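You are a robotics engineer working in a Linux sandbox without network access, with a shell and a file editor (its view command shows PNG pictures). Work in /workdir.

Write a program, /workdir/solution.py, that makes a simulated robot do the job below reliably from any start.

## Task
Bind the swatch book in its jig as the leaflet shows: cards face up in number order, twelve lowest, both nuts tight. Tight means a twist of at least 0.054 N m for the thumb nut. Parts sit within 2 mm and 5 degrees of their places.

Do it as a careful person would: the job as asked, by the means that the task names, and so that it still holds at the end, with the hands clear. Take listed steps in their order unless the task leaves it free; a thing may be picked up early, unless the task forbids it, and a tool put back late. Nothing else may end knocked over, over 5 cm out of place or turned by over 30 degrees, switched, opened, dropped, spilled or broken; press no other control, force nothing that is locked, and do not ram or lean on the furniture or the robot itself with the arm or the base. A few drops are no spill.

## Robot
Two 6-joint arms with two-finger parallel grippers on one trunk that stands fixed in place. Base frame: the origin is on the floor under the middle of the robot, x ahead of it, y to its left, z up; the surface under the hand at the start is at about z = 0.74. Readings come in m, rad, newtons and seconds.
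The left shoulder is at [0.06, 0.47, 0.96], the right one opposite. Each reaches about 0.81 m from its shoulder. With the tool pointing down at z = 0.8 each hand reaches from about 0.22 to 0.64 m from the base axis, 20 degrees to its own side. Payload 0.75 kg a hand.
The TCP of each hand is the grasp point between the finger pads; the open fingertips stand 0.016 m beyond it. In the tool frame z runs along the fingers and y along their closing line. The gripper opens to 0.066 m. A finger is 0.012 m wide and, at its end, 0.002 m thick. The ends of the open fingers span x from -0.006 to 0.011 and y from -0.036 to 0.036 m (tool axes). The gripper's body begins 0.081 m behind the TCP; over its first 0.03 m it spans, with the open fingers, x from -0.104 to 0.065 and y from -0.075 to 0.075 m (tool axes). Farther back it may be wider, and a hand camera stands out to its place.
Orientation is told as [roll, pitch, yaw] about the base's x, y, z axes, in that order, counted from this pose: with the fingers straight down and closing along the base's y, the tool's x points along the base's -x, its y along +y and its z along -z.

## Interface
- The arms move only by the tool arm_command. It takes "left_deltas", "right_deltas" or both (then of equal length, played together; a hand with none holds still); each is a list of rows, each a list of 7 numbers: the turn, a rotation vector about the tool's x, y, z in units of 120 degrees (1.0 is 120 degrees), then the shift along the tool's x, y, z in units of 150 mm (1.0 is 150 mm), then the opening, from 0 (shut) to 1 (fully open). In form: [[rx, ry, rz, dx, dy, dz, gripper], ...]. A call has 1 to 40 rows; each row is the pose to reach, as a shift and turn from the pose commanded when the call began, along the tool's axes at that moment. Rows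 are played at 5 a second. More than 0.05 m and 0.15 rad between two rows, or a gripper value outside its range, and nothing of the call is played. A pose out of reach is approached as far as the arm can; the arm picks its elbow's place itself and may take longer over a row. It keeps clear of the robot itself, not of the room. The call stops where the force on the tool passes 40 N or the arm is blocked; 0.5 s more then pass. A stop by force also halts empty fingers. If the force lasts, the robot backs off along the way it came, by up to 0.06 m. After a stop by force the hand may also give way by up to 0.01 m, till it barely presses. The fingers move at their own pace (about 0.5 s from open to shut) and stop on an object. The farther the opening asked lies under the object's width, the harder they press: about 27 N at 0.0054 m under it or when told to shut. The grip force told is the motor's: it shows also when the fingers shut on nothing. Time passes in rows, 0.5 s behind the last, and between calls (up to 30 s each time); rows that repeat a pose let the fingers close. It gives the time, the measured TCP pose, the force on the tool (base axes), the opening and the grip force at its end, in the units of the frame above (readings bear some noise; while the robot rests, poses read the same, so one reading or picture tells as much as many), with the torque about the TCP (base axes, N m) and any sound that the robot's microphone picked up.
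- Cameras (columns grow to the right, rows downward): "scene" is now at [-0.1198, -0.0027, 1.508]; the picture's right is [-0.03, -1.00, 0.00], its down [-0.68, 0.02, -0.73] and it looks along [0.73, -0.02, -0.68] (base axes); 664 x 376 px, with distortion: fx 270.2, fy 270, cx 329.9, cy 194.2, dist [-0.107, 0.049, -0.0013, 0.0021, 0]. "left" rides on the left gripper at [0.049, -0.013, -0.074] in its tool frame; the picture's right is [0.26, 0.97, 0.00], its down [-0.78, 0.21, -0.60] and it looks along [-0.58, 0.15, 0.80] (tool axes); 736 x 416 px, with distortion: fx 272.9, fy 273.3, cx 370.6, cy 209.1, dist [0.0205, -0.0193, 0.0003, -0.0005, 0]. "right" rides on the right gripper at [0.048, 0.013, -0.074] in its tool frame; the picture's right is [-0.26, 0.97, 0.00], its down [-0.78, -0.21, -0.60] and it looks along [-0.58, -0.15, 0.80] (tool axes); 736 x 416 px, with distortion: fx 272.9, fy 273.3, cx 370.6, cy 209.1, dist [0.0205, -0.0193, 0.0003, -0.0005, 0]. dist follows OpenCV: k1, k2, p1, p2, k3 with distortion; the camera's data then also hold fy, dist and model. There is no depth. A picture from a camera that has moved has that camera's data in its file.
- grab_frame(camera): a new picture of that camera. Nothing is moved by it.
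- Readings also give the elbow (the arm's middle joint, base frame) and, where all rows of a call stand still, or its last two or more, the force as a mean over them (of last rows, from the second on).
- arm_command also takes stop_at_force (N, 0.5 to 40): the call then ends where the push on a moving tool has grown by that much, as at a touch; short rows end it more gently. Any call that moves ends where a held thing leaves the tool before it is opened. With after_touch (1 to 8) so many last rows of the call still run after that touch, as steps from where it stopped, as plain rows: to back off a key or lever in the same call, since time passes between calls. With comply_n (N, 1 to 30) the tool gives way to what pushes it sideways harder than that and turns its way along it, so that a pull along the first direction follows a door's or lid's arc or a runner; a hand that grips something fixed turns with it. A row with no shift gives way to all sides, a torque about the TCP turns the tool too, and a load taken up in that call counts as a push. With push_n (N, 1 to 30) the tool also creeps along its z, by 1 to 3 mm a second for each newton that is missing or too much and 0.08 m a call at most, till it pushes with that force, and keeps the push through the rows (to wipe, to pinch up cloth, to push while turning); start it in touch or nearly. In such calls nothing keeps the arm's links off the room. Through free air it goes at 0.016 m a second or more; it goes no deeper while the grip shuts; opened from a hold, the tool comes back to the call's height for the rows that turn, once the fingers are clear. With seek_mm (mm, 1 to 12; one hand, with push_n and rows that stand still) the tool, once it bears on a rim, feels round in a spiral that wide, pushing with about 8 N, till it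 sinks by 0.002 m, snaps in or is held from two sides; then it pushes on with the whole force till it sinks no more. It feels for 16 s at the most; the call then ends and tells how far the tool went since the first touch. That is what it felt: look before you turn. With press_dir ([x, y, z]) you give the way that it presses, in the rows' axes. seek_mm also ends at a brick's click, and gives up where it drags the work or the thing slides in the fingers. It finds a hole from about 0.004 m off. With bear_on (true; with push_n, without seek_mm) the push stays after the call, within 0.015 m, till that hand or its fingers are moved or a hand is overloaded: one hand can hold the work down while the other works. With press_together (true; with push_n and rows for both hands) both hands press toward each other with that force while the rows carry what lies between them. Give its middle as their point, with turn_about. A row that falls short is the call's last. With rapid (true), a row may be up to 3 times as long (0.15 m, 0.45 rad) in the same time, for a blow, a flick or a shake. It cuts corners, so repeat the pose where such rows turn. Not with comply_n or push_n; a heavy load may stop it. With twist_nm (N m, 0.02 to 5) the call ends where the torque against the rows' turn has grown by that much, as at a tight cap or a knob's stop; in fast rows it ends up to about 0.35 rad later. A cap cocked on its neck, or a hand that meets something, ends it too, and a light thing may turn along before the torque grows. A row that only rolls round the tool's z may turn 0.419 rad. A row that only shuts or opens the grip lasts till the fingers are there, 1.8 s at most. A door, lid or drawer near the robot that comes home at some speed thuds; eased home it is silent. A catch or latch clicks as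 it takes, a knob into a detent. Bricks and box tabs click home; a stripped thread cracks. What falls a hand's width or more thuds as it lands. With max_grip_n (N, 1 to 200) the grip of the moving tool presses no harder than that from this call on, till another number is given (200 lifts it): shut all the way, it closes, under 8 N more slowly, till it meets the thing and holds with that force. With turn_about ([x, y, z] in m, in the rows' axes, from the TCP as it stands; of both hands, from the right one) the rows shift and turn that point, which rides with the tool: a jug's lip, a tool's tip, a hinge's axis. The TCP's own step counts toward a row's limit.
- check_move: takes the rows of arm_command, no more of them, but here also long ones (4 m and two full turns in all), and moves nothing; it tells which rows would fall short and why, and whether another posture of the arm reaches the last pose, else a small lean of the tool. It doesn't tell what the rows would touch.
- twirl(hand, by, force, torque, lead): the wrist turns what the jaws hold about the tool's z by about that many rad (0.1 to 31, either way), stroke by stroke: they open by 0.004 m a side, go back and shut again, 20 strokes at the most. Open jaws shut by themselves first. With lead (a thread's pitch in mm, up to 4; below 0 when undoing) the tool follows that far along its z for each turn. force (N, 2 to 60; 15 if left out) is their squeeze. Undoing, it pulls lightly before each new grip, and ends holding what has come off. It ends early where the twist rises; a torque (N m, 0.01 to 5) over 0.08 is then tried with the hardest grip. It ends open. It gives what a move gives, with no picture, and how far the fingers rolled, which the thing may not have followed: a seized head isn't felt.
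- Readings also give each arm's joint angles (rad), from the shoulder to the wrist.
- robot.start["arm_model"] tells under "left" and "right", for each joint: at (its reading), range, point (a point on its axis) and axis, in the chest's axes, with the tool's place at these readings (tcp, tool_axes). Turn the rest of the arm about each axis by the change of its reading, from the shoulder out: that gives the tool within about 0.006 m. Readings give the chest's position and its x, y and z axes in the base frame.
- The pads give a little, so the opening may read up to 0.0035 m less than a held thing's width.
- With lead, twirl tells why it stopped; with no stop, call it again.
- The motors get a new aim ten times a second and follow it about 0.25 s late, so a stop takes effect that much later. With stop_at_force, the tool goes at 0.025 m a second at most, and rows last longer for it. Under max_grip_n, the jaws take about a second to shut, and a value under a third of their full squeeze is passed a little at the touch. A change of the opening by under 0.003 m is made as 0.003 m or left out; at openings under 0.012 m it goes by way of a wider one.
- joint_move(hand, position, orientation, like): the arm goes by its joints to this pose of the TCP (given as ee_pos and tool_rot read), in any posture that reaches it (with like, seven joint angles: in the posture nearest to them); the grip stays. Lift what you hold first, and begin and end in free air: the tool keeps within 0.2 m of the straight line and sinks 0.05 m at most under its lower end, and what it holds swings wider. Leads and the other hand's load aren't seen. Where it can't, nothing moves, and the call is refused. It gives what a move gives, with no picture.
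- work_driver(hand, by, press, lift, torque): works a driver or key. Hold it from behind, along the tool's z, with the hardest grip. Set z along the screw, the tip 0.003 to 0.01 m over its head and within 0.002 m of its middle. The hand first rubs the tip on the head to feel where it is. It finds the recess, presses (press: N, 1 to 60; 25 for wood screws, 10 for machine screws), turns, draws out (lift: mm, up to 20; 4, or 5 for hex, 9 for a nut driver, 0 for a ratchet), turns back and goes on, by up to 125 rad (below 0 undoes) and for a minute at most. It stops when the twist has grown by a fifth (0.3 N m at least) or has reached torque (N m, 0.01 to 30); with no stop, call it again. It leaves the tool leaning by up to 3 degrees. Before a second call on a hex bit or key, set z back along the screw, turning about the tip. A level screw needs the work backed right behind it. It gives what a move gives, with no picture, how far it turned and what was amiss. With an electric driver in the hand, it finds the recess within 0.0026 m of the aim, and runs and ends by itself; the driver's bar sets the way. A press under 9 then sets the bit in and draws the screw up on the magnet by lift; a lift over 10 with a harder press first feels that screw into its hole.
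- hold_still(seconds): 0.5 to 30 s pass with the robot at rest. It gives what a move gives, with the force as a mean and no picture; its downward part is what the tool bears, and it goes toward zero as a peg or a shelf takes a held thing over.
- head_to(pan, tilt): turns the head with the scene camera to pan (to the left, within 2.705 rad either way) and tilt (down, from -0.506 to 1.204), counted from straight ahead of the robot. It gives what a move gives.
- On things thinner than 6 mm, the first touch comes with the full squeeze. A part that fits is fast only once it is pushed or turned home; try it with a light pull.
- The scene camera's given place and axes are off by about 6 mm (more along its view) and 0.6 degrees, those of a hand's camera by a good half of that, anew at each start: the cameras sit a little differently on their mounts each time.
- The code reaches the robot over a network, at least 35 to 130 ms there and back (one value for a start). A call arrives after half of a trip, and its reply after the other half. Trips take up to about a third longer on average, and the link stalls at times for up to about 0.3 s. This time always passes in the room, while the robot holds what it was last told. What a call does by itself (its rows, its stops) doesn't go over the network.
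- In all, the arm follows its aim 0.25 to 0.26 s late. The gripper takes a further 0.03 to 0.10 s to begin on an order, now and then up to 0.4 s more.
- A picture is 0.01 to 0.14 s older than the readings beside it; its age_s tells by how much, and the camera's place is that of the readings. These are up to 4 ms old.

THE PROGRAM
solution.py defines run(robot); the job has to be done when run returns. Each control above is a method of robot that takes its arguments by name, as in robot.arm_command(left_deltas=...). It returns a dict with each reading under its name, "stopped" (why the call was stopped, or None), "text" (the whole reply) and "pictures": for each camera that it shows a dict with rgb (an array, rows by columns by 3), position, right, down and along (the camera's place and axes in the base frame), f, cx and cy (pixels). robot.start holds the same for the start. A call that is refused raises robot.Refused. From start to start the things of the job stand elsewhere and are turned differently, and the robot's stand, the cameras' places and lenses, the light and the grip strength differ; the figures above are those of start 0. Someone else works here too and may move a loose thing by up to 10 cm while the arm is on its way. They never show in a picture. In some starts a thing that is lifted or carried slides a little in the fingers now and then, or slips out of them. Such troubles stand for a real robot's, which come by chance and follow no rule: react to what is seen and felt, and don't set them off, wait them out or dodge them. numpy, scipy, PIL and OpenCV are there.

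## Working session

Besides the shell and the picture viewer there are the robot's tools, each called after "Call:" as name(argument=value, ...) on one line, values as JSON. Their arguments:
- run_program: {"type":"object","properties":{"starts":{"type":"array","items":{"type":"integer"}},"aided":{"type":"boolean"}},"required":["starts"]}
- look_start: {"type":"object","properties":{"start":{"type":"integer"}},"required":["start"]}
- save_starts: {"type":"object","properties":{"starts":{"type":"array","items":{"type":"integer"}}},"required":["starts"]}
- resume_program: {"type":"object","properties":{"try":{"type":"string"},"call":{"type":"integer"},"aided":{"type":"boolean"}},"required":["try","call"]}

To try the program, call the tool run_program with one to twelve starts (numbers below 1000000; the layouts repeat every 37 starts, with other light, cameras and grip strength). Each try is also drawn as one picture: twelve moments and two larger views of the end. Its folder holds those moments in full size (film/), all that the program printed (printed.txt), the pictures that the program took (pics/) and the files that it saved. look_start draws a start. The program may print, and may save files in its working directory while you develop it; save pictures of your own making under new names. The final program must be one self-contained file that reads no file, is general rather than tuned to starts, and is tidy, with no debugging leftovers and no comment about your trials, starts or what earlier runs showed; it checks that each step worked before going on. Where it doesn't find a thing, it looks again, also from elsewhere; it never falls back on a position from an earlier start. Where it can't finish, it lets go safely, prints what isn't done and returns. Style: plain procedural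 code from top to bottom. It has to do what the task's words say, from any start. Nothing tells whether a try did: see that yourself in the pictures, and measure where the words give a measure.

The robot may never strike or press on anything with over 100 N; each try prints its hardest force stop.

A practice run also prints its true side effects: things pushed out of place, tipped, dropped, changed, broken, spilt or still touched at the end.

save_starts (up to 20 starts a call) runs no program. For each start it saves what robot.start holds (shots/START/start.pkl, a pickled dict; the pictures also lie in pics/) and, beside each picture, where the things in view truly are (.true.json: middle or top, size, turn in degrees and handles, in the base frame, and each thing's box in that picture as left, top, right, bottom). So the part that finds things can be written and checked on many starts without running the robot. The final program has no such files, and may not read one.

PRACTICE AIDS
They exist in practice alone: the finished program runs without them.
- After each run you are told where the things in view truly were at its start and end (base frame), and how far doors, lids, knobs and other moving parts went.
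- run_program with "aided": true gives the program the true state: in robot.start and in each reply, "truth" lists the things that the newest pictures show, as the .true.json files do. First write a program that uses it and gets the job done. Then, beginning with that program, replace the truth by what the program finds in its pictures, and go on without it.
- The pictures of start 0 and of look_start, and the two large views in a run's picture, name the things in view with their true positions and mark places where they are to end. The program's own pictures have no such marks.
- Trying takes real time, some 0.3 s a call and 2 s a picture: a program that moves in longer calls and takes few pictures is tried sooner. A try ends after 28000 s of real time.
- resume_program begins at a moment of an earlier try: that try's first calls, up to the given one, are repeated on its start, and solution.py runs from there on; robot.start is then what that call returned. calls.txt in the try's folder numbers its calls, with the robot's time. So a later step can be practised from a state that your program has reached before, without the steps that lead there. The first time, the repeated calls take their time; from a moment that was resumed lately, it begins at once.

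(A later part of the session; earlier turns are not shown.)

```bash
cd /workdir && cat src/f_find.py && cat src/d_shapes.py
```

```text
# ---------------------------------------------------------------- finding the things

LEVEL = np.r_[[8 * MM] * 2, 0.7 * MM, [0.4 * DEG] * 2, 6 * DEG]     # doubts of a pose whose height is known,
LOOSE = np.r_[[8 * MM] * 3, [10 * DEG] * 2, 6 * DEG]                # of one that is guessed from a pattern
NEAR = np.r_[[3 * MM] * 2, 1.5 * MM, [2 * DEG] * 2, 3 * DEG]        # and of one that was measured before
FOUND, SURE = 0.71, 0.84                                            # scores from which a fit is believed


def make_thing(name, shape, number=None):
    """The face is the way in which the side that belongs on top is believed to point."""
    return Record(name=name, shape=shape, T=None, face=UP, number=number, placed=False)


def is_that_card(job, views, card, T):
    """Is the swatch at a pose that of this card rather than of an open one near by?  If it is hidden, the place tells."""
    colours = [colour for view in views if (colour := swatch_colour(view, T)) is not None]
    if not colours:
        return card.T is not None and off_by(T, card.T, HOLES) < 0.03
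    rivals = [other for other in job.cards if (not other.placed or other.number == card.number + 1)
              and (other.T is None or norm(other.T[:2, 3] - T[:2, 3]) < 0.11)]
    misses = {other: colour_miss(np.mean(colours, 0), SWATCH_COLOURS[other.number - 1]) for other in rivals + [card]}
    unmoved = card.T is not None and card.T[2, 3] < ON_RAILS + 5 * MM and off_by(T, card.T, HOLES) < 8 * MM
    return misses[card] < min(0.45, min(misses.values()) + 0.1 + unmoved)


def is_taken(job, thing, place):
    """Would a nut at this place be the other nut, or a hole of the bar?"""
    return any(other is not thing and other.T is not None and norm(other.T[2, 3] - place[2]) < 0.03 - 0.02 * other.placed
               and inside(*apply(inv(other.T), place)[:2], other.shape.box, 3 * MM)
               for other in job.nuts + [job.bar] * (not job.bar.placed))


def is_on_picture(job, place):
    """The flowers on the front cover can pass for brass."""
    return job.front.T is not None and inside(*apply(inv(job.front.T), place)[:2], COVER_PICTURE, 3 * MM)


def gap_under(job, thing, shape, T):
    """Points of a thing's underside, and how far they would be above the ground at a pose."""
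    points = 0.8 * footprint(shape, shape.radius / 14) - UP * shape.thick
    return points, apply(T, points)[:, 2] - ground(job, apply(T, points), without=[thing, job.back])


def resting_pose(job, bar, T, margin):
    """The pose near T in which the bar lies as low as it can on what is under it, taken with a margin."""
    level, points = level_pose(*T[:3, 3], yaw_of(T)), footprint(BAR, 3 * MM)
    slopes = np.array(list(itertools.product(np.linspace(-0.6, 0.6, 61), repeat=2)))
    heights = (ground(job, apply(level, points), margin, [bar]) - slopes @ points[:, :2].T).max(1)
    best = np.argmin(heights + 1 * MM * norm(slopes, axis=1))
    return level @ pose(UP * (heights[best] + BAR_THICK - T[2, 3]), turn(turn_onto(UP, np.r_[-slopes[best], 1])))


def lay_bar(job, fit):
    """Pictures hardly tell how the narrow bar is tipped: give its fit the nearest resting pose, or doubt it."""
    rests = [resting_pose(job, job.bar, fit.T, margin) for margin in (-2.5 * MM, 0, 2 * MM)]
    misses = [off_by(rest, fit.T, corners_of(BAR)) for rest in rests]
    if min(misses) < 3.5 * MM:
        fit.T = rests[np.argmin(misses)]
    else:
        fit.score *= 0.93


def likelihood(job, thing, shape, T):
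    """A factor that favours poses in which a thing lies flat and borne, and makes up for a lying nut's faint outline."""
    points, gap = gap_under(job, thing, shape, T)
    if T[2, 3] < TABLE - 8 * MM or (thing in job.nuts and is_taken(job, thing, T[:3, 3])):
        return 0.0
    if np.median(gap) < -2.5 * MM or (shape.box is not PLATE and is_on_picture(job, T[:3, 3])):
        return 0.8
    borne = points[np.abs(gap) < 1.8 * MM, :2]
    if len(borne) and tilt_of(T) < 2.5 * DEG and np.all(borne.min(0) * borne.max(0) <= 0):
        return 1.06 if shape is LYING_NUT else 1.0
    on_post = job.back.placed and norm(apply(inv(job.back.T), T[:3, 3])[:2] - HOLES[:, :2], axis=1).min() < 4 * MM
    return 0.85 if thing in job.nuts and not on_post else 0.94


def fit_thing(job, views, thing, guess, doubt, close=False, shape=None):
    """Fit a thing to the views from a guess, and give the fit a score between 0 and 1."""
    holder, shape = next((arm for arm in job.arms if arm.held is thing), None), shape or thing.shape
    if thing in job.nuts and tilt_of(guess) < 5 * DEG:
        doubt = np.r_[doubt[:3], np.minimum(doubt[3:5], 0.7 * DEG), 20 * DEG if shape is LYING_NUT else 0.1 * DEG]
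    fit = fit_edges(views, shape, guess, doubt, close, holder.T[:3, :3] if holder else np.eye(3))
    stuff = 1.0 if holder else max(shape.stuff(view, fit.T) for view in views)
    enough = 0.15 if holder else 0.25 if close else 0.45
    fit.shape, fit.score = shape, fit.support * min(1.0, fit.seen / enough) * min(1.0, stuff / 0.75)
    if fit.score > 0.3 and not holder and thing is not job.jig:
        if shape is BAR and fit.T[2, 3] < ON_RAILS + 15 * MM:
            lay_bar(job, fit)
        fit.score *= not thing.number or is_that_card(job, views, thing, fit.T)
        fit.score *= 1.0 if thing.placed else likelihood(job, thing, shape, fit.T)
    return fit


def fit_both_ways(job, views, thing, shape, guess):
    """Fits from a guess as it is, and from where its line of sight has the thing lying flat."""
    flat, ray = level_pose(*guess[:3, 3], yaw_of(guess)), guess[:3, 3] - views[-1].T[:3, 3]
    if thing is job.jig or thing.placed:
        return [fit_thing(job, views, thing, shifted(flat, *ray * (height_of(job, thing) - flat[2, 3]) / ray[2]), LEVEL)]
    for _ in range(2):
        flat = shifted(flat, *-ray * np.percentile(gap_under(job, thing, shape, flat)[1], 8) / ray[2])
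    return [fit_thing(job, views, thing, T, doubt, shape=shape) for T, doubt in ((guess, LOOSE), (flat, LEVEL))]


def height_of(job, thing):
    return TABLE + JIG_BASE if thing is job.jig else thing.T[2, 3]


def accept(thing, fit):
    """Take a fit as a thing's pose; what is in the book keeps its height and tilt."""
    if thing.placed:
        move_along([thing], thing.T, fit.T)
    else:
        thing.T, thing.shape = fit.T, fit.shape


def ranked(fits):
    return sorted(fits, key=lambda fit: -fit.score)


def look_for(job, view, thing, centre, span):
    """The fits of a thing in a view within span of a centre, the best first."""
    shape, known = NUT if thing in job.nuts else BAR if thing is job.bar else thing.shape, thing is job.jig or thing.placed
    areas = [((*centre[:2], height_of(job, thing) if known else TABLE + 11 * MM), span)]
    if not known and job.jig.T is not None and norm(job.jig.T[:2, 3] - centre[:2]) < span + 0.08:
        levels = [job.back.T[2, 3] + z + shape.thick for z in (stack_height(job), POST_HEIGHT)] if job.back.placed else []
        areas += [((*job.jig.T[:2, 3], z), 0.08) for z in levels + [TABLE + 30 * MM]]
    guesses = [guess @ level_pose(0, 0, 0, yaw) for area in areas for name in shape.found_in
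               for guess in find_pattern(view, shape, name, *area)[:8 if thing.number else 4]
               for yaw in (0, np.pi)[:1 + (shape in (BACK, JIG))]]
    guesses = sorted((T for T in guesses if shape.stuff(view, T) > 0.15), key=lambda T: -shape.stuff(view, T))
    fits = ranked(fit for guess in guesses for fit in fit_both_ways(job, [view], thing, shape, guess))
    if not known and not any(fit.score > SURE for fit in fits):
        tilts = [pose(R=turn(np.array(way) * 16 * DEG)) for way in ((1, 0, 0), (-1, 0, 0), (0, 1, 0), (0, -1, 0))]
        starts = guesses[:2] + [fit.T for fit in fits[:2]]
        fits += [fit_thing(job, [view], thing, T @ tilt, LOOSE, shape=shape) for T in starts for tilt in tilts]
        if shape is NUT and span < 0.05 and not any(fit.score > FOUND for fit in fits):
            fits += [fit for T in starts for yaw in ALL_ROUND[:12:2]
                     for fit in fit_both_ways(job, [view], thing, LYING_NUT, level_pose(*T[:3, 3], yaw))]
        if shape is BAR and span < 0.05 and not any(fit.score > FOUND for fit in fits):
            standing = [fit_both_ways(job, [view], thing, STANDING_BAR, T @ pose((x * MM, 0, 0)))[1]
                        for T in starts for x in (-8, -4, 0, 4, 8)]
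            fits += [fit for fit in standing if fit.score > 0.9]
    return ranked(fits)


def view_of(job, arm, thing):
    """A picture from a hand's camera, without the posts and the bar where they stand in front of a thing."""
    view = hand_view(arm)
    if job.back.placed and thing.shape in (CARD, FRONT, BAR):
        for hole in HOLES:
            mask_out(view, apply(job.back.T, [hole + (x * 4 * MM, y * 4 * MM, z) for x in (1, -1) for y in (1, -1)
                                              for z in (stack_height(job), POST_HEIGHT)]), 2)
    if job.bar.placed and thing is job.front:
        mask_out(view, apply(job.bar.T, corners_of(BAR)), 3)
    return view


def sight(job, view, thing):
    """Measure a thing anew at or near the place where it is believed to be, and tell if it is there."""
    fits = [fit_thing(job, [view], thing, thing.T, NEAR if thing.shape.box is PLATE and not thing.placed else LEVEL, True)]
    if fits[0].score < SURE:
        fits[0].score += 0.03
        if thing.shape in (BAR, BACK) and not thing.placed:
            fits.append(fit_thing(job, [view], thing, thing.T, np.r_[LOOSE[:2], 3 * MM, LOOSE[3:]], True))
        fits = ranked(fits + look_for(job, view, thing, thing.T[:3, 3], 0.03))
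    as_expected = fits[0].shape is thing.shape and off_by(fits[0].T, thing.T, np.zeros(3)) < 2.5 * MM
    if fits[0].score + 0.06 * as_expected < FOUND:
        return False
    accept(thing, fits[0])
    return True


def nearer_arm(job, point):
    return min(job.arms, key=lambda arm: norm(arm.shoulder - point))


def close_look(job, thing, near, span, least=FOUND):
    """Look for a thing near a pose from two sides.  Gives the score if it was found with at least that, or else zero.

    The jig is looked at from the side of its stripe.
    """
    point, views, fits = near[:3, 3], [], []
    arm = nearer_arm(job, apply(near, (0.3, 0, 0)) if thing is job.jig else point)
    distance = 0.13 + 0.75 * min(thing.shape.radius, 0.1) + 0.8 * max(0.0, span - 0.04)
    for swing in (-30 * DEG, 35 * DEG):
        travel(job, arm, view_pose(arm, point, facing_yaw(arm, point) + swing, distance))
        views.append(view_of(job, arm, thing))
        fits = ranked(fits + look_for(job, views[-1], thing, point, span)[:3])
        if fits and fits[0].score > 0.6:
            point = fits[0].T[:3, 3]
    joint = [fit for single in fits[:5] for fit in fit_both_ways(job, views, thing, single.shape, single.T)]
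    if thing.T is not None and not least > FOUND:
        joint.append(fit_thing(job, views, thing, thing.T, LEVEL, True))
    for fit in ranked(joint) + [fit for fit in fits if fit.score > SURE]:
        if fit.score > least:
            accept(thing, fit)
            return fit.score
    return 0.0


def is_worth_a_look(fit, examined):
    """Is a fit promising, and better than any that was examined at its place?"""
    return fit.score > 0.48 and not any(fit.shape is old.shape and fit.score < old.score + 0.1
                                        and off_by(fit.T, old.T, np.zeros(3)) < 15 * MM for old in examined)


def search(job, things, near):
    """Look over the table, beginning near a point, until all of the things are found."""
    if not things:
        return
    scores, examined = {thing: FOUND for thing in things}, {thing: [] for thing in things}
    spots = [np.array([x, y, TABLE]) for x in (0.28, 0.42, 0.56, 0.68) for y in np.arange(-0.55, 0.56, 0.22)]
    spots = sorted((spot for spot in spots if ground(job, spot[None], 0.03) < FREE_AIR), key=lambda spot: norm(spot - near))
    for swing in (0, 60 * DEG):
        for spot in spots:
            arm = nearer_arm(job, spot)
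            travel(job, arm, view_pose(arm, spot, facing_yaw(arm, spot) + swing, 0.25))
            view = view_of(job, arm, things[0])
            for thing in [thing for thing in things if scores[thing] < SURE]:
                promising = (fit for fit in look_for(job, view, thing, spot, 0.2) if is_worth_a_look(fit, examined[thing]))
                for fit in itertools.islice(promising, 2):
                    if scores[thing] < SURE:
                        examined[thing].append(fit)
                        scores[thing] = close_look(job, thing, fit.T, 0.03, scores[thing]) or scores[thing]
            if min(scores.values()) >= SURE:
                return
        if min(scores.values()) > FOUND:
            return
    raise Lost("not found: " + ", ".join(thing.name for thing in things if scores[thing] == FOUND))


def locate(job, thing):
    """Find a thing again that is not where it was."""
    height = np.clip(thing.T[2, 3], TABLE, ground(job, thing.T[None, :3, 3], 0.02, [thing])[0] + 0.02)
    near = shifted(thing.T, z=height - thing.T[2, 3])
    if not (close_look(job, thing, near, 0.04) or close_look(job, thing, near, 0.15)):
        search(job, [thing], near[:3, 3])


def move_along(things, before, after):
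    """Shift and turn things over the table as one of them has gone from one pose to another."""
    slide = level_pose(*after[:2, 3], 0, yaw_of(after)) @ inv(level_pose(*before[:2, 3], 0, yaw_of(before)))
    for thing in things:
        thing.T = slide @ thing.T


def book_of(job):
    return [job.jig] + [part for part in job.parts if part.placed]


def board_under(job, thing):
    return next((board for board in job.boards if thing.T[2, 3] > BOARD_TOP + 2 * MM
                 and inside(*apply(inv(board.T), thing.T[:3, 3])[:2], board.shape.box)), None)


def with_load(job, carrier):
    """The jig or a board, and the parts on it."""
    if carrier is job.jig:
        return book_of(job)
    return [carrier] + [part for part in job.parts if not part.placed and board_under(job, part) is carrier]


def locate_board(job, board):
    """Measure a board anew by the outline of its nearer half; what lies on it has gone along."""
    arm, point = nearer_arm(job, board.T[:3, 3]), board.T[:3, 3] - (0.1, 0, 0)
    travel(job, arm, view_pose(arm, point, facing_yaw(arm, point), 0.3))
    view, doubt = hand_view(arm), np.r_[[15 * MM] * 2, 0.5 * MM, [0.2 * DEG] * 2, 4 * DEG]
    fits = [fit_edges([view], board.shape, shifted(board.T, x, y), doubt, True)
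            for x, y in itertools.product((0, 0.02, -0.02), repeat=2)]
    fit = max(fits, key=lambda fit: fit.support - off_by(fit.T, board.T))
    if fit.support > 0.55 and fit.seen > 0.2:
        move_along(with_load(job, board), board.T, fit.T)


def locate_book(job):
    """Find the jig again, by the uppermost sheet in it if there is one."""
    top = [thing for thing in book_of(job) if thing.shape not in (BAR, NUT)][-1]
    before = top.T
    if close_look(job, top, before, 0.04) or close_look(job, top, before, 0.15):
        after, top.T = top.T, before
        move_along(book_of(job), before, after)


# ---------------------------------------------------------------- the things of the job

LENGTH, WIDTH, THICK = 130 * MM, 56 * MM, 3 * MM                # of cards and covers
HOLES = np.array([[54, 18, 0], [54, -18, 0]]) * MM
HOLE_RADIUS = 3.25 * MM
POST_HEIGHT, POST_RADIUS = 50 * MM, 2.5 * MM
BAR_THICK, NUT_HEIGHT, NUT_RADIUS = 4 * MM, 10 * MM, 7.5 * MM
JIG_BASE, JIG_BED, JIG_WALLS = 18 * MM, 10 * MM, 16 * MM        # the base's height, and heights over the base
BOARD_TOP, RAIL_TOP = TABLE + 6 * MM, TABLE + 14 * MM
ON_RAILS = RAIL_TOP + THICK

# Rectangles in a part's frame: x from, x to, y from, y to.
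PLATE = np.array([-LENGTH, LENGTH, -WIDTH, WIDTH]) / 2
SWATCH = np.array([-37, 39, -23.2, 12.8]) * MM
COVER_PICTURE = np.array([-56.5, 0, -20.4, 20.4]) * MM
BAR_PLATE = np.array([-9, 9, -28, 28]) * MM
BAR_EDGE = np.array([-2, 2, -28, 28]) * MM
JIG_PLATE = np.array([-85, 85, -60, 60]) * MM
JIG_STRIPE = np.array([76, 81, -34, 34]) * MM


def inside(x, y, box, margin=0.0):
    return (x > box[0] - margin) & (x < box[1] + margin) & (y > box[2] - margin) & (y < box[3] + margin)


def hole_edges(holes):
    return np.vstack([ring_edge(hole, HOLE_RADIUS, 16) for hole in holes])


def nut_edges(eye):
    return [cylinder_edges(-UP * 0.3 * MM, NUT_RADIUS, NUT_HEIGHT - 0.6 * MM, eye, 32),
            ring_edge(np.zeros(3), NUT_RADIUS - 0.5 * MM, 32), ring_edge(np.zeros(3), POST_RADIUS + 0.2 * MM, 16)]


def lying_nut_edges(eye):
    """The outline of a lying nut's round side; its faces mirror the room and hardly show."""
    angles = np.arctan2(eye[2] + NUT_RADIUS, eye[1]) + np.linspace(-80, 80, 9) * DEG
    arc = (NUT_RADIUS - 0.3 * MM) * np.stack([0 * angles, np.cos(angles), np.sin(angles)], 1) - UP * NUT_RADIUS
    corners = np.vstack([arc + (4.5 * MM, 0, 0), arc[::-1] - (4.5 * MM, 0, 0)])
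    return [np.vstack([line_edge(a, b, 1 * MM) for a, b in zip(corners, np.roll(corners, -1, 0))])]


def post_edges(eye, posts=HOLES, stack=0.0):
    """The outline of the back cover's posts above a stack of that height."""
    height = POST_HEIGHT - 0.5 * MM
    return np.vstack([cylinder_edges(post + UP * height, POST_RADIUS, height - stack, eye, 12) for post in posts])


def stripe_edges(eye):
    """The outline of the jig's red stripe, as far as the wall beside it leaves it in sight."""
    edges, share = box_edges(*JIG_STRIPE, spacing=2 * MM), JIG_WALLS / max(eye[2], 2 * JIG_WALLS)
    shown_from = (73 * MM - eye[0] * share) / (1 - share)
    return edges[(edges[:, 0] > shown_from) & (shown_from < JIG_STRIPE[1] - 1.5 * MM)]


def card_pattern(x, y):
    ink = inside(x, y, SWATCH) * np.interp(x, SWATCH[:2] * (1, -0.4), (0.3, 0.7))
    ink += 0.25 * inside(x, y, np.array([-61, -44, -14, 9]) * MM)
    return 0.4 + 0.6 * inside(x, y, PLATE) - ink, inside(x, y, PLATE, 7 * MM)


def jig_pattern(x, y):
    counts = inside(x, y, JIG_PLATE, 12 * MM) & ~inside(x, y, PLATE, 4 * MM)
    return 0.4 * inside(x, y, JIG_PLATE) + inside(x, y, JIG_STRIPE), counts


def bar_pattern(x, y):
    return inside(x, y, BAR_PLATE) * 1.0, inside(x, y, BAR_PLATE, 4 * MM) & (np.hypot(x, abs(y) - 18 * MM) > 4 * MM)


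def nut_pattern(x, y):
    r = np.hypot(x, y)
    return (r < NUT_RADIUS) * np.where(r < 3 * MM, 0.6, 1.0), r < NUT_RADIUS + 6 * MM


def finger_shape(opening):
    edges = np.vstack([line_edge(b, a, 2 * MM) for a, b in FINGER_EDGES + (0, opening / 2, 0)])
    return Record(channels=["dark"], edges=lambda eye: [np.vstack([edges, flipped(edges) * (1, -1, 1, 1, -1, 1)])])


def posts_shape(posts, stack):
    return Record(channels=["colour"], edges=lambda eye: [post_edges(eye, posts, stack)])


def barred_posts_shape(posts, stack):
    """The bar on the posts, in the back cover's frame.  Brass hardly shows on brass, so its holes stand for them."""
    def rims(eye):
        rings = [(post, ring_edge(post + UP * stack, HOLE_RADIUS, 40)) for post in posts]
        return np.vstack([ring[unit(ring[:, :2] - post[:2]) @ unit((eye - post)[:2]) > -0.35] for post, ring in rings])

    outline = box_edges(*BAR_PLATE + HOLES[0, 0] * np.array([1, 1, 0, 0]), z=stack)
    return Record(channels=["colour", "dark"], edges=lambda eye: [outline, rims(eye)])


def brass_share(view, T, box, tinge=-0.02):
    """How much of a rectangle looks like brass: yellow, or agleam with at least such a tinge of yellow."""
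    brass, dark = (patch(view, name, T, box) for name in ("brass", "dark"))
    return ((brass > 0.25) | ((dark < 0.2) & (brass > tinge))).sum() / max(len(brass), 1)


def nut_brass(view, T):
    """How much a nut's face looks like brass about its hole; a white gleam must outshine what is around it."""
    around = np.percentile(np.r_[patch(view, "white", T, rectangle(0, 0, 44, 44)), 0], 75)
    ring = [rectangle(x, y, 3, 3) for x, y in ((5, 0), (0, 5), (-5, 0), (0, -5))]
    brass, dark, white = (np.hstack([patch(view, name, T, box) for box in ring]) for name in ("brass", "dark", "white"))
    agleam = ((dark < 0.2) & (brass > 0.1)) | ((dark < 0.3) & (brass > -0.02) & (white > around + 0.1))
    return ((brass > 0.25) | agleam).sum() / max(len(brass), 1)


def lone_brass(view, T):
    """How much a lying nut's place looks like brass with none beside it."""
    middle = T @ pose(-UP * NUT_RADIUS)
    beside = [brass_share(view, middle, rectangle(14 * np.cos(yaw), 14 * np.sin(yaw), 5, 5)) for yaw in ALL_ROUND[::3]]
    return brass_share(view, middle, rectangle(0, 0, 7, 9), 0.1) * min(1.0, 1.15 - 1.5 * np.mean(beside))


def navy_share(view, T, box):
    navy = patch(view, "navy", T, box)
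    return (navy > 0.15).sum() / max(len(navy), 1)


def corners_of(shape):
    return np.array([(x, y, z) for x in shape.box[:2] for y in shape.box[2:] for z in (0, -shape.thick)])


def rectangle(x, y, length, width):
    return np.array([x - length / 2, x + length / 2, y - width / 2, y + width / 2]) * MM


def grip(x, y, yaw, width, depths, cost=0.0, firm=True, inset=0, room=10, slant=0):
    """Where the fingers go on a part, the camera's side, and how deep under its face they may go, the best first.

    Only a firm grip serves to put the part into the book.  The tips go on by the inset; room is how much wider they open.
    The hand slants toward the part's x.
    """
    return Record(at=np.array([x, y, 0.0]) * MM, yaw=yaw * DEG, width=width * MM, depths=np.array(depths) * MM, cost=cost,
                  firm=firm, inset=inset * MM, opening=min((width + room) * MM, FULL_OPENING),
                  slant=turn((0, slant * DEG, 0)))


def turns(*yaws, pitches=(0,), depth=0.0):
    """Turns by some yaws and pitches about a point at a depth under a part's face."""
    return [level_pose(0, 0, -depth, yaw * DEG) @ pose(R=turn((0, pitch * DEG, 0))) @ pose(UP * depth)
            for yaw in yaws for pitch in pitches]


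# A shape is found by its pattern (values, and where they count) in some channels, on a grid and at some yaws.  It is
# fitted by one set of edges for each of its channels, and known by its stuff.  Its tops are rectangles at some heights.
# A part is lined up by its marks, and may be put down after any of its turns.
ALL_ROUND = np.arange(0, 360, 15) * DEG
PLATE_GRIPS = [grip(x, 0, 0, 56, (6, 4.5, 3), abs(x - 25) / 40) for x in (25, 10, -5, -25)]
CARD = Record(
    pattern=card_pattern, found_in=["white"], radius=80 * MM, grid=4 * MM, yaws=ALL_ROUND, channels=["white"],
    edges=lambda eye: [np.vstack([box_edges(*PLATE), flipped(hole_edges(HOLES)),
                                  flipped(box_edges(*SWATCH, spacing=5 * MM))])],
    stuff=lambda view, T: 1.0, tops=[(0, PLATE)], box=PLATE, thick=THICK, marks=HOLES, turns=turns(0),
    grips=PLATE_GRIPS, force=10)
FRONT = Record(
    pattern=lambda x, y: (1.0 * inside(x, y, PLATE) - inside(x, y, COVER_PICTURE), inside(x, y, PLATE, 7 * MM)),
    found_in=["only navy", "navy"], radius=80 * MM, grid=4 * MM, yaws=ALL_ROUND, channels=["navy", "white"],
    edges=lambda eye: [box_edges(*PLATE, eye=eye, depth=THICK), box_edges(*COVER_PICTURE)],
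    stuff=lambda view, T: navy_share(view, T, rectangle(32, 0, 56, 50)), tops=[(0, PLATE)], box=PLATE,
    thick=THICK, marks=HOLES, turns=turns(0), grips=PLATE_GRIPS, force=10)
BACK = Record(
    pattern=lambda x, y: (1.0 * inside(x, y, PLATE), inside(x, y, PLATE, 10 * MM)),
    found_in=["only navy", "navy"], radius=84 * MM, grid=4 * MM, yaws=ALL_ROUND[:12], channels=["navy", "colour"],
    edges=lambda eye: [box_edges(*PLATE, eye=eye, depth=THICK), post_edges(eye)],
    stuff=lambda view, T: navy_share(view, T, 0.9 * PLATE) ** 2,
    tops=[(0, PLATE)] + [(z * MM, rectangle(54, y, 5, 5)) for y in (18, -18) for z in (20, 35, 50)],
    box=PLATE, thick=THICK, marks=np.array([(x, y, 0) for x in PLATE[:2] for y in PLATE[2:]]), turns=turns(0),
    grips=[grip(54, 0, yaw, 41, (-28, -36), 0, yaw == 0, 12, 22) for yaw in (0, 180)]
    + [grip(54, y, yaw, 5, (-30, -38), 1.5, False, 12, 18) for y in (18, -18) for yaw in range(0, 360, 30)]
    + [grip(x, 0, yaw, 56, (6, 4.5, 3), 5 - x / 20, False) for x in (20, 5, -10, -25) for yaw in (0, 180)], force=20)
BAR = Record(
    pattern=bar_pattern, found_in=["brass", "dark", "gleam"], radius=35 * MM, grid=2 * MM, yaws=ALL_ROUND[:12],
    channels=["colour", "colour"],
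    edges=lambda eye: [box_edges(*BAR_PLATE, eye=eye, depth=BAR_THICK, spacing=2 * MM), hole_edges(HOLES * (0, 1, 0))],
    stuff=lambda view, T: brass_share(view, T, 0.85 * BAR_PLATE), tops=[(0, BAR_PLATE)], box=BAR_PLATE, thick=BAR_THICK,
    marks=HOLES * (0, 1, 0), turns=turns(0, 180),
    grips=[grip(0, y, yaw, 18, (5, 4, 2.5), abs(y) / 8, room=14) for y in (0, 10, -10, 20, -20) for yaw in (90, 270)]
    + [grip(0, 0, yaw, 56, (5, 4, 2.5), 1.5, False) for yaw in (0, 180)], force=20)
STANDING_BAR = Record(                          # the shut fingers go down beside it to push it over
    radius=35 * MM, channels=["colour"], edges=lambda eye: [box_edges(*BAR_EDGE, eye=eye, depth=18 * MM, spacing=2 * MM)],
    stuff=lambda view, T: brass_share(view, T, 0.85 * BAR_EDGE, 0.1), tops=[(0, BAR_EDGE)], box=BAR_EDGE, thick=18 * MM,
    grips=[grip(x, 0, yaw, 0, (6,), room=0) for x in (13, -13) for yaw in (0, 90, 180, 270)])
NUT = Record(
    pattern=nut_pattern, found_in=["brass", "dark", "white"], radius=14 * MM, grid=1 * MM, yaws=[0.0],
    channels=["colour"] * 3, edges=nut_edges, stuff=nut_brass,
    tops=[(0, rectangle(0, 0, a, b)) for a, b in ((14, 6), (11, 11), (6, 14))], box=rectangle(0, 0, 14, 14),
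    thick=NUT_HEIGHT, marks=np.zeros((1, 3)), turns=turns(*range(0, 360, 45)),
    grips=[grip(0, 0, yaw, 14, (7.5, 6, 4.5), room=14) for yaw in range(0, 360, 20)], force=15)
UPTURNED_NUT = Record(                          # it is put down so steeply that it tips onto its side
    turns=turns(*range(0, 360, 45), pitches=(75, -75), depth=0.5 * MM), leans=np.array([35, -35, 40, -40]) * DEG,
    grips=[grip(0, 0, yaw, 14, (8.5, 7.5), room=14) for yaw in (0, 180)])
LYING_NUT = Record(                             # and this one so that it tips onto an end
    radius=14 * MM, channels=["colour"], edges=lying_nut_edges, tops=[(0, rectangle(0, 0, 10, 12))],
    stuff=lone_brass, box=rectangle(0, 0, 10, 14), thick=2 * NUT_RADIUS,
    turns=turns(*range(0, 360, 45), pitches=(65, -65), depth=NUT_RADIUS),
    grips=[grip(0, 0, yaw, 14, (12.5,), room=14) for yaw in (0, 180)]
    + [grip(0, 0, yaw, 10, (10,), 3) for yaw in (90, 270)], force=15)
JIG = Record(
    pattern=jig_pattern, found_in=["red"], radius=120 * MM, grid=4 * MM, yaws=np.arange(0, 360, 10) * DEG,
    channels=["red", "red"], edges=lambda eye: [box_edges(*JIG_PLATE, eye=eye, depth=JIG_BASE), stripe_edges(eye)],
    stuff=lambda view, T: 1.0, box=JIG_PLATE, thick=JIG_BASE,
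    tops=[(0, JIG_PLATE), (JIG_BED, rectangle(0, 0, 130, 48))]
    + [(JIG_WALLS, rectangle(x, 0, 5, 68)) for x in (69.5, -69.5)]
    + [(JIG_WALLS, rectangle(x, y, 14, 4)) for x in (60, -60) for y in (32, -32)],
    grips=[grip(x, 0, yaw, 48, (-1.5,), abs(x) / 30, room=18) for x in (0, 20, -20, 35, -35) for yaw in (0, 180)],
    force=200)
BOOK_GRIPS = [grip(25, 0, yaw, 56, (depth,), 42 - depth) for depth in (42, 34) for yaw in (0, 180)]     # by the front cover
JIG_ENDS = [[grip(69.5 * end, y, yaw, 5, (-11.5,), (y + slant) / 20, room=18, slant=slant * end)    # on the end walls
             for y in (0, 12, 22) for yaw in (90, 270) for slant in (0, 10, 20)] for end in (1, -1)]
JIG_PUSHES = [grip(0, 72, 90, 60, (10,), room=0)]   # both fingers in front of the jig
SLOTS = np.array([150, 82]) * MM                # from card to card on a board
RAILS = [(x + side * 45, y) for x in (75, -75) for y in (123, 41, -41, -123) for side in (1, -1)]
SHORT_RAILS = [(x, y) for x, y in RAILS if y < 100] + [(53, 123), (97, 123)]     # of the board with the covers
LEAFLET = Record(tops=[(z * MM, rectangle(0, -z / 4 - 50, 340, 100)) for z in (40, 80, 120, 160, 240)], radius=0.25)


def board_shape(rails):
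    box = rectangle(0, 0, 300, 322)
    return Record(
        tops=[(0, box)] + [(RAIL_TOP - BOARD_TOP, rectangle(x, y, 8, 44)) for x, y in rails], box=box, radius=0.23,
        channels=["red"], edges=lambda eye: [box_edges(*box, eye=eye, depth=BOARD_TOP - TABLE, spacing=6 * MM)],
        grips=[grip(x, y, yaw, 8, (-2,), abs(x) / 30, room=18) for x, y in rails for yaw in (90, 270)], force=200)
```

```bash
cd /workdir && ls -d runs/* 2>/dev/null | tail -8; ls -d *049* 2>/dev/null; cat pl.py; cat pv.py; cat off.py | head -80
```

```text
runs/048_start304
runs/048_start305
runs/048_start306
runs/048_start307
runs/049_start308
runs/049_start309
runs/049_start310
runs/049_start311
# pl.py RUN t0 t1: pictures with call, time, camera pose
import sys,glob,os,json,numpy as np
D='runs/'+sys.argv[1];t0,t1=map(float,sys.argv[2:4])
F=sorted((int(os.path.basename(f).split('_')[0]),f) for f in glob.glob(D+'/pics/*.png') if not os.path.basename(f).startswith('000'))
G=[l.split() for l in open(D+'/calls.txt') if 'grab_frame' in l]
for (n,f),g in zip(F,G):
    if t0<=float(g[1])<=t1:
        p=json.load(open(f[:-3]+'json'));R=np.array([p['right'],p['down'],p['along']]).T;s=1 if 'right' in f else -1
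        M=np.array([[-.26*s,.97,0],[-.78,-.21*s,-.6],[-.58,-.15*s,.8]]).T;Rt=R@M.T;tip=np.array(p['position'])+Rt@(np.array([.0025,0,.0155])-(.0485,.013*s,-.074))
        print(n,f.split('_')[-1][0],g[0],g[1],(tip*1e3-(0,0,740)).round(1),'yaw',round(np.degrees(np.arctan2(Rt[1,0],Rt[0,0]))),'lean',round(np.degrees(np.arccos(min(1,-Rt[2,2])))))
# pv.py RUN cols scale a:b|n ...  pictures of a standalone run by file number; env CROP
import sys,glob,os,cv2,numpy as np
run=sys.argv[1];cols=int(sys.argv[2]);sc=float(sys.argv[3])
F={int(os.path.basename(f).split('_')[0]):f for f in glob.glob(f'runs/{run}/pics/*.png') if 'scene' not in f}
ks=[]
for a in sys.argv[4:]:
    if ':' in a: lo,hi=map(int,a.split(':'));ks+=[k for k in sorted(F) if lo<=k<=hi]
    else: ks.append(int(a))
ims=[]
for k in ks:
    im=cv2.imread(F[k])
    if os.environ.get('CROP'): a,b,c,d=map(int,os.environ['CROP'].split(','));im=im[b:d,a:c]
    im=cv2.resize(im,None,fx=sc,fy=sc,interpolation=cv2.INTER_CUBIC if sc>1 else cv2.INTER_AREA)
    cv2.putText(im,os.path.basename(F[k])[:-4],(4,im.shape[0]-6),0,.5,(255,0,255),1);ims.append(im)
H,W=ims[0].shape[:2];M=np.zeros(((len(ims)+cols-1)//cols*H,cols*W,3),np.uint8)
for k,i in enumerate(ims): M[k//cols*H:k//cols*H+H,k%cols*W:k%cols*W+W]=i
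cv2.imwrite('pics/m.png',M)
# offline replay helpers
from show import *
import dev
dev.log=lambda *a:None
_L={}
def LOG(run):
    if run not in _L: _L.clear();_L[run]=pickle.load(open(f'/workdir/runs/{run}/log.pkl','rb'))
    return _L[run]
def job_at(run,call):
    L=LOG(run);c=max([k for k in L['ck'] if k<=call] or [min(L['ck'])]);job=restore(None,run,c);job.by={t.name:t for t in job.things};return job
def V(run,k): return load_view(LOG(run)['views'][k])
def replay(job,run,ks,f,*a):
    vs=[V(run,k) for k in ks];it=iter(vs);VIEWS.append(dict(marks=[]))
    book.travel=lambda *a:None;book.hand_view=lambda arm:next(it)
    return f(job,*a),vs
import glob,json
VIEWS.append(dict(marks=[]))
def P(job,run,n,opening=.03):
    "view of picture n of a standalone run, with the calibration in job"
    f=glob.glob(f'/workdir/runs/{run}/pics/{n:03d}_*.png')[0];side=f.split('_')[-1][:-4];p=json.load(open(f[:-3]+'json'));arm=job.arms[side=='right']
    T=camera_pose(p)@inv(arm.nominal_mount);q=arm.home.copy()
    away=wrist_centre(T)-arm.shoulder;sense=np.sign(arm.axes[0,2]);q[0]=sense*np.arctan2(away[1],away[0]);q[5]=-sense*roll_and_lean(arm,T)[0]
    arm.q=inverse(arm,T,q);arm.T=true_pose(arm,arm.q);arm.opening=opening;assert off_by(T,forward(arm,arm.q)[0])<1e-3
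    arm.robot=Record(grab_frame=lambda camera:dict(pictures={camera:dict(p,rgb=cv2.imread(f)[...,::-1].copy())}))
    return HV(arm)
HV=book.hand_view
def preplay(job,run,ns,f,*a,opening=.03):
    it=iter(ns);vs=[];book.travel=lambda *a:None
    def hv(arm): vs.append(P(job,run,next(it),opening));return vs[-1]
    book.hand_view=hv;return f(job,*a),vs
```

```bash
cd /workdir && cat src/b_arm.py | sed -n 150,305p
```

```text
    with contextlib.suppress(arm.robot.Refused):
        take_reading(arm, arm.robot.joint_move(hand=arm.side, position=arm.aim[:3, 3].tolist(), orientation=angles.tolist(),
                                               like=np.insert(arm.q, 2, 0.0).tolist()))
        arm.adrift = False


def command(arm, aims, **options):
    """Command the aims, one to a row, and tell if all of them were in reach."""
    for first in range(0, len(aims), 40):
        part = aims[first:first + 40]
        steps = [inv(arm.aim) @ aim for aim in part]
        rows = [[*map(float, np.r_[turn_vector(S[:3, :3]) / (120 * DEG), S[:3, 3] / 0.15]), arm.grip / FULL_OPENING]
                for S in steps]
        try:
            reply = arm.robot.arm_command(**{arm.side + "_deltas": rows}, **options)
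        except arm.robot.Refused as refusal:
            raise Trouble(f"the {arm.side} arm refuses a move: {refusal}") from None
        take_reading(arm, reply)
        arm.aim = part[-1]
        if reply["stopped"] or "out of reach" in reply["text"]:
            lose_aim(arm)
            if reply["stopped"]:
                raise Trouble(reply["stopped"].split(";")[0])
            return False
    return True


def play(arm, way):
    """Command a way of joint angles, with rows put between those that are too far apart."""
    aims = [arm.aim]
    for q in way:
        last, step = aims[-1], difference(forward(arm, q)[0], aims[-1])
        count = int(max(norm(step[:3]) / 0.045, norm(step[3:]) / 0.14)) + 1
        aims += [nudged(last, step * k / count) for k in range(1, count + 1)]
    return command(arm, aims[1:])


def joint_way(arm, goals, step):
    """Joint angles along straight ways through the goals."""
    way, T = [arm.q], arm.T
    for goal in goals:
        for waypoint in way_between(arm, T, goal, step):
            way.append(joints_for(arm, waypoint, way[-1]))
        T = goal
    return way[1:]


def move(arm, *goals, step=0.03):
    """Go briskly through the goals, as far as they are in reach.  The hand ends some millimetres off."""
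    play(arm, [q + arm.bias for q in joint_way(arm, goals, step)])


def creep(arm, goal, step=2.5 * MM, free=True):
    """Go slowly to a goal, leading each joint by what friction holds it back.  Moves in free air teach that lead."""
    way = joint_way(arm, [goal], step)
    sense = np.tanh((way[-1] - arm.q) / (0.07 * DEG))
    if not play(arm, [q + arm.bias + arm.slack * sense for q in way]):
        arm.shortfalls.append(wrist_centre(goal))
        raise Trouble(f"the {arm.side} arm falls short")
    if free:
        lag = np.clip(way[-1] - arm.q, -0.6 * DEG, 0.6 * DEG)
        arm.bias = np.clip(arm.bias + 0.28 * lag, -1.5 * DEG, 1.5 * DEG)
        arm.slack = np.clip(arm.slack + 0.22 * lag * sense, 0.1 * DEG, 1.3 * DEG)


def off_by(goal, T, points=TIP, weights=1.0):
    """How far points of something at T are from where the goal has them."""
    return norm((apply(goal, points) - apply(T, points)) * weights, axis=-1).max()


def settle(arm, goal, tolerance=1.5 * MM, points=TIP, tries=6):
    """Creep until the readings have the hand at the goal.  The height counts for less, and late tries may be less exact."""
    for count in range(tries + 8):
        creep(arm, goal)
        if off_by(goal, arm.T, points, (1, 1, 0.4)) < tolerance * (1 + 0.12 * max(0, count + 3 - tries)):
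            return


def lower(arm, goal, step=2.5 * MM):
    """Creep down to a goal at which the hand may touch something, and press a little if it falls short."""
    creep(arm, goal, step, free=False)
    short = arm.T[2, 3] - goal[2, 3]
    if short > 0.7 * MM:
        creep(arm, shifted(goal, z=-min(short, 2.5 * MM)), free=False)


def set_grip(arm, opening, force=200):
    arm.grip = float(np.clip(opening, 0, FULL_OPENING))
    command(arm, [arm.aim], max_grip_n=force)


def wrist_roll(arm):
    """How far the last joint has rolled the hand about its own z."""
    return arm.q[5] * np.sign(arm.axes[5] @ arm.tool[:3, 2])


def roll(arm, angle, about=NUT_AXIS):
    """Roll the hand along its own z about a point, and give the twist that the wrist then holds."""
    count = int(abs(angle) / 0.41) + 1
    command(arm, [arm.aim @ pose(about, turn(UP * angle * k / count)) @ pose(-about) for k in range(1, count + 1)])
    return -np.dot(arm.reply[arm.side + "_ft_torque"], arm.T[:3, 2])


def relax(arm, lead=(0, 0, 0)):
    """Command the aim at which a roll leaves the hand where it is, or that aim shifted by a lead."""
    play(arm, [joints_for(arm, shifted(arm.T, *lead), arm.q) + arm.rest])


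def roll_to(arm, angle, weight):
    """Roll the empty hand to an angle.  That shakes the other joints loose from their friction: note where they rest."""
    relax(arm)
    roll(arm, angle - wrist_roll(arm))
    arm.rest += weight * (inverse(arm, arm.aim, arm.q) - arm.q - arm.rest)


def over(hand, height):
    """A hand pose raised in the plane between its fingers."""
    return shifted(hand, *height * unit(UP - hand[2, 1] * hand[:3, 1]))


def aloft(T):
    """T raised until the fingertips pass over everything."""
    return shifted(T, z=max(0.0, FREE_AIR - apply(T, TIP)[2]))


def choose_opening(arm, opening):
    """Set the opening for the next moves, once the fingers are clear of whatever is still between them."""
    if abs(opening - arm.grip) > 1 * MM and apply(arm.T, TIP)[2] < FREE_AIR - 5 * MM:
        move(arm, aloft(arm.T))
    arm.grip = opening


def park(arm):
    """Draw the hand up and out of the way of the other arm."""
    rest = hand_pose((0.3, arm.shoulder[1], 0.95), np.pi)
    if norm(rest[:3, 3] - arm.T[:3, 3]) > 0.03:
        move(arm, aloft(arm.T), rest, step=0.04)


def travel(job, arm, goal):
    """Bring a hand to a pose, with the other arm parked.  An empty hand goes high; a load goes no higher than it must."""
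    for other in job.arms:
        if other is not arm:
            park(other)
    if arm.adrift and not arm.held:
        move(arm, aloft(arm.T))
        renew_aim(arm)
    if arm.held:
        way = [arm.T] + way_between(arm, arm.T, goal, 0.03)
        levels = np.array([T[2, 3] + headroom(job, arm, T, 25 * MM) + 20 * MM for T in way])
        move(arm, *[shifted(T, z=max(0.0, levels[max(k - 1, 0):k + 2].max() - T[2, 3])) for k, T in enumerate(way)], goal,
             step=0.04)
    else:
        move(arm, aloft(arm.T), aloft(goal), goal)
```

```bash
cd /workdir && cat runs/049_start310/printed.txt | tail; tail -3 runs/049_start310/calls.txt | cut -c1-150; python pl.py 049_start310 1500 9999 | tail -90 | cut -c1-80
```

```text
stopped in row 8 (left hand): the held thing left the tool; trying again
the second nut does not become tight; trying again
The swatch book is bound.
1292 1778.9 s arm_command
1293 1780.6 s arm_command
1294 1783.4 s arm_command
1137 r 1077 1505.4 [427.9 -32.4  78.5] yaw 31 lean 2
1154 r 1094 1520.6 [425.8 -34.3  79.2] yaw 30 lean 1
1171 r 1110 1537.1 [429.3 -31.3  79.4] yaw 30 lean 2
1194 r 1133 1560.3 [431.8 -31.2  77. ] yaw 30 lean 2
1208 r 1147 1573.1 [426.4 -32.5  76.7] yaw 31 lean 2
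1225 r 1164 1588.4 [426.2 -30.1  78.5] yaw 31 lean 2
1239 r 1178 1601.0 [427.5 -31.   78. ] yaw 31 lean 2
1253 r 1191 1612.0 [427.4 -31.8  77.6] yaw 31 lean 2
1270 r 1208 1632.7 [382.9 -89.9 163.2] yaw -159 lean 1
1272 r 1210 1636.7 [ 400.2 -107.1  163.8] yaw -94 lean 1
1274 r 1212 1642.8 [380.5 -68.9 172.2] yaw 151 lean 2
1276 r 1214 1650.4 [ 424.7 -107.9  174. ] yaw -49 lean 2
1290 r 1228 1671.3 [431.4 -35.7 106.7] yaw 29 lean 1
1306 r 1244 1687.3 [428.7 -29.3  76.5] yaw 31 lean 2
1322 r 1259 1708.2 [378.3 -66.9 164.4] yaw 151 lean 1
1324 r 1261 1715.6 [ 424.  -106.7  165.9] yaw -49 lean 1
1326 r 1263 1721.3 [387.5 -92.5 164.9] yaw -159 lean 1
1328 r 1265 1725.2 [ 401.2 -105.9  164. ] yaw -94 lean 1
1338 r 1275 1748.8 [497.2 -95.9 154.7] yaw -168 lean 8
1340 r 1277 1752.8 [ 517.  -109.   157.5] yaw -103 lean 10
1343 l 1280 1759.8 [310.1 242.7 224.7] yaw 137 lean 5
```

```bash
cd /workdir && python pl.py 049_start310 1050 1510 | cut -c1-80; ls runs/049_start310/film
```

```text
726 r 673 1052.3 [368.6 -22.2 108. ] yaw -65 lean 2
750 r 696 1074.9 [394.2 -30.4  80.6] yaw -110 lean 2
754 r 700 1078.5 [393.5 -31.5  83.1] yaw -110 lean 2
758 r 704 1082.1 [393.  -32.4  85.4] yaw -110 lean 1
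761 r 707 1086.4 [369.5 -21.   95.7] yaw -66 lean 1
769 r 715 1096.0 [394.1 -31.9  80.7] yaw -110 lean 1
773 r 719 1099.8 [394.1 -33.   83.5] yaw -110 lean 1
777 r 723 1103.6 [393.  -33.7  85.5] yaw -110 lean 1
780 r 726 1107.6 [368.1 -23.5  95.4] yaw -66 lean 1
789 r 734 1116.9 [392.8 -33.4  80.2] yaw -110 lean 1
791 r 736 1118.2 [392.  -34.4  82.5] yaw -110 lean 1
793 r 738 1119.6 [392.3 -34.1  86.7] yaw -110 lean 1
796 r 741 1123.7 [368.2 -23.5  95.2] yaw -65 lean 1
807 r 752 1135.1 [392.3 -34.6  78.4] yaw -110 lean 1
811 r 756 1138.7 [392.4 -34.8  79.7] yaw -110 lean 1
828 r 773 1165.3 [392.6 -34.7 101. ] yaw 33 lean 1
844 r 788 1184.2 [394.6 -30.6  78.9] yaw 33 lean 2
856 r 800 1198.4 [394.8 -31.   81.1] yaw 33 lean 2
869 r 813 1213.8 [391.1 -30.6  73.8] yaw 33 lean 1
891 r 834 1236.2 [392.2 -30.7  75.9] yaw 33 lean 2
905 r 848 1252.2 [393.  -29.5  76.6] yaw 33 lean 2
920 r 863 1268.3 [389.9 -32.9  74.2] yaw 33 lean 1
935 r 878 1283.6 [388.5 -30.5  71.6] yaw 34 lean 1
954 r 896 1307.3 [377.1 -64.9 164.1] yaw 151 lean 1
956 r 898 1314.7 [ 425.6 -107.9  165.5] yaw -49 lean 1
958 r 900 1318.7 [ 380.5 -285.5   53.2] yaw -92 lean 2
960 r 902 1321.4 [ 383.4 -286.1   54. ] yaw -97 lean 2
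968 r 910 1331.3 [ 382.2 -289.9   25.3] yaw -97 lean 1
970 r 912 1334.8 [383.8 -20.2 104.9] yaw -69 lean 1
980 r 922 1346.2 [426.6 -32.   78.9] yaw -114 lean 1
983 r 925 1348.6 [426.7 -33.1  82.8] yaw -114 lean 1
1001 r 942 1376.0 [426.2 -29.4 111.8] yaw 30 lean 1
1012 r 953 1388.5 [425.4 -30.4  81.7] yaw 31 lean 2
1025 r 966 1400.7 [426.1 -31.5  82.3] yaw 31 lean 2
1034 r 975 1409.5 [426.1 -32.3  79.2] yaw 31 lean 2
1046 r 987 1421.6 [427.1 -35.9  80.1] yaw 30 lean 2
1055 r 996 1430.1 [423.7 -30.9  80.3] yaw 31 lean 1
1066 r 1007 1440.8 [425.7 -32.5  81.5] yaw 31 lean 2
1076 r 1016 1449.2 [427.6 -30.9  80.9] yaw 31 lean 2
1087 r 1027 1459.5 [428.3 -32.7  78.9] yaw 31 lean 2
1097 r 1037 1469.0 [427.7 -34.   80.5] yaw 31 lean 2
1111 r 1051 1481.7 [427.4 -32.5  79.1] yaw 31 lean 2
1126 r 1066 1495.2 [424.  -35.   79.1] yaw 31 lean 1
1137 r 1077 1505.4 [427.9 -32.4  78.5] yaw 31 lean 2
00_0s.png
01_55s.png
02_104s.png
03_177s.png
04_293s.png
05_454s.png
06_626s.png
07_859s.png
08_1058s.png
09_1306s.png
10_1526s.png
11_1783s.png
```

```bash
cd /workdir && CROP=230,120,510,330 python pv.py 049_start310 6 1 980 983 1001 1012 1025 1046 1066 1087 1111 1137 1154 1171 1194 1208 1225 1239 1253 1270 1272 1290 1306 1322 1324 1326; ls runs/049_start310/; grep -c . runs/049_start310/calls.txt
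```

```text
calls.txt
film
film.png
pics
printed.txt
solution.py
1294
```

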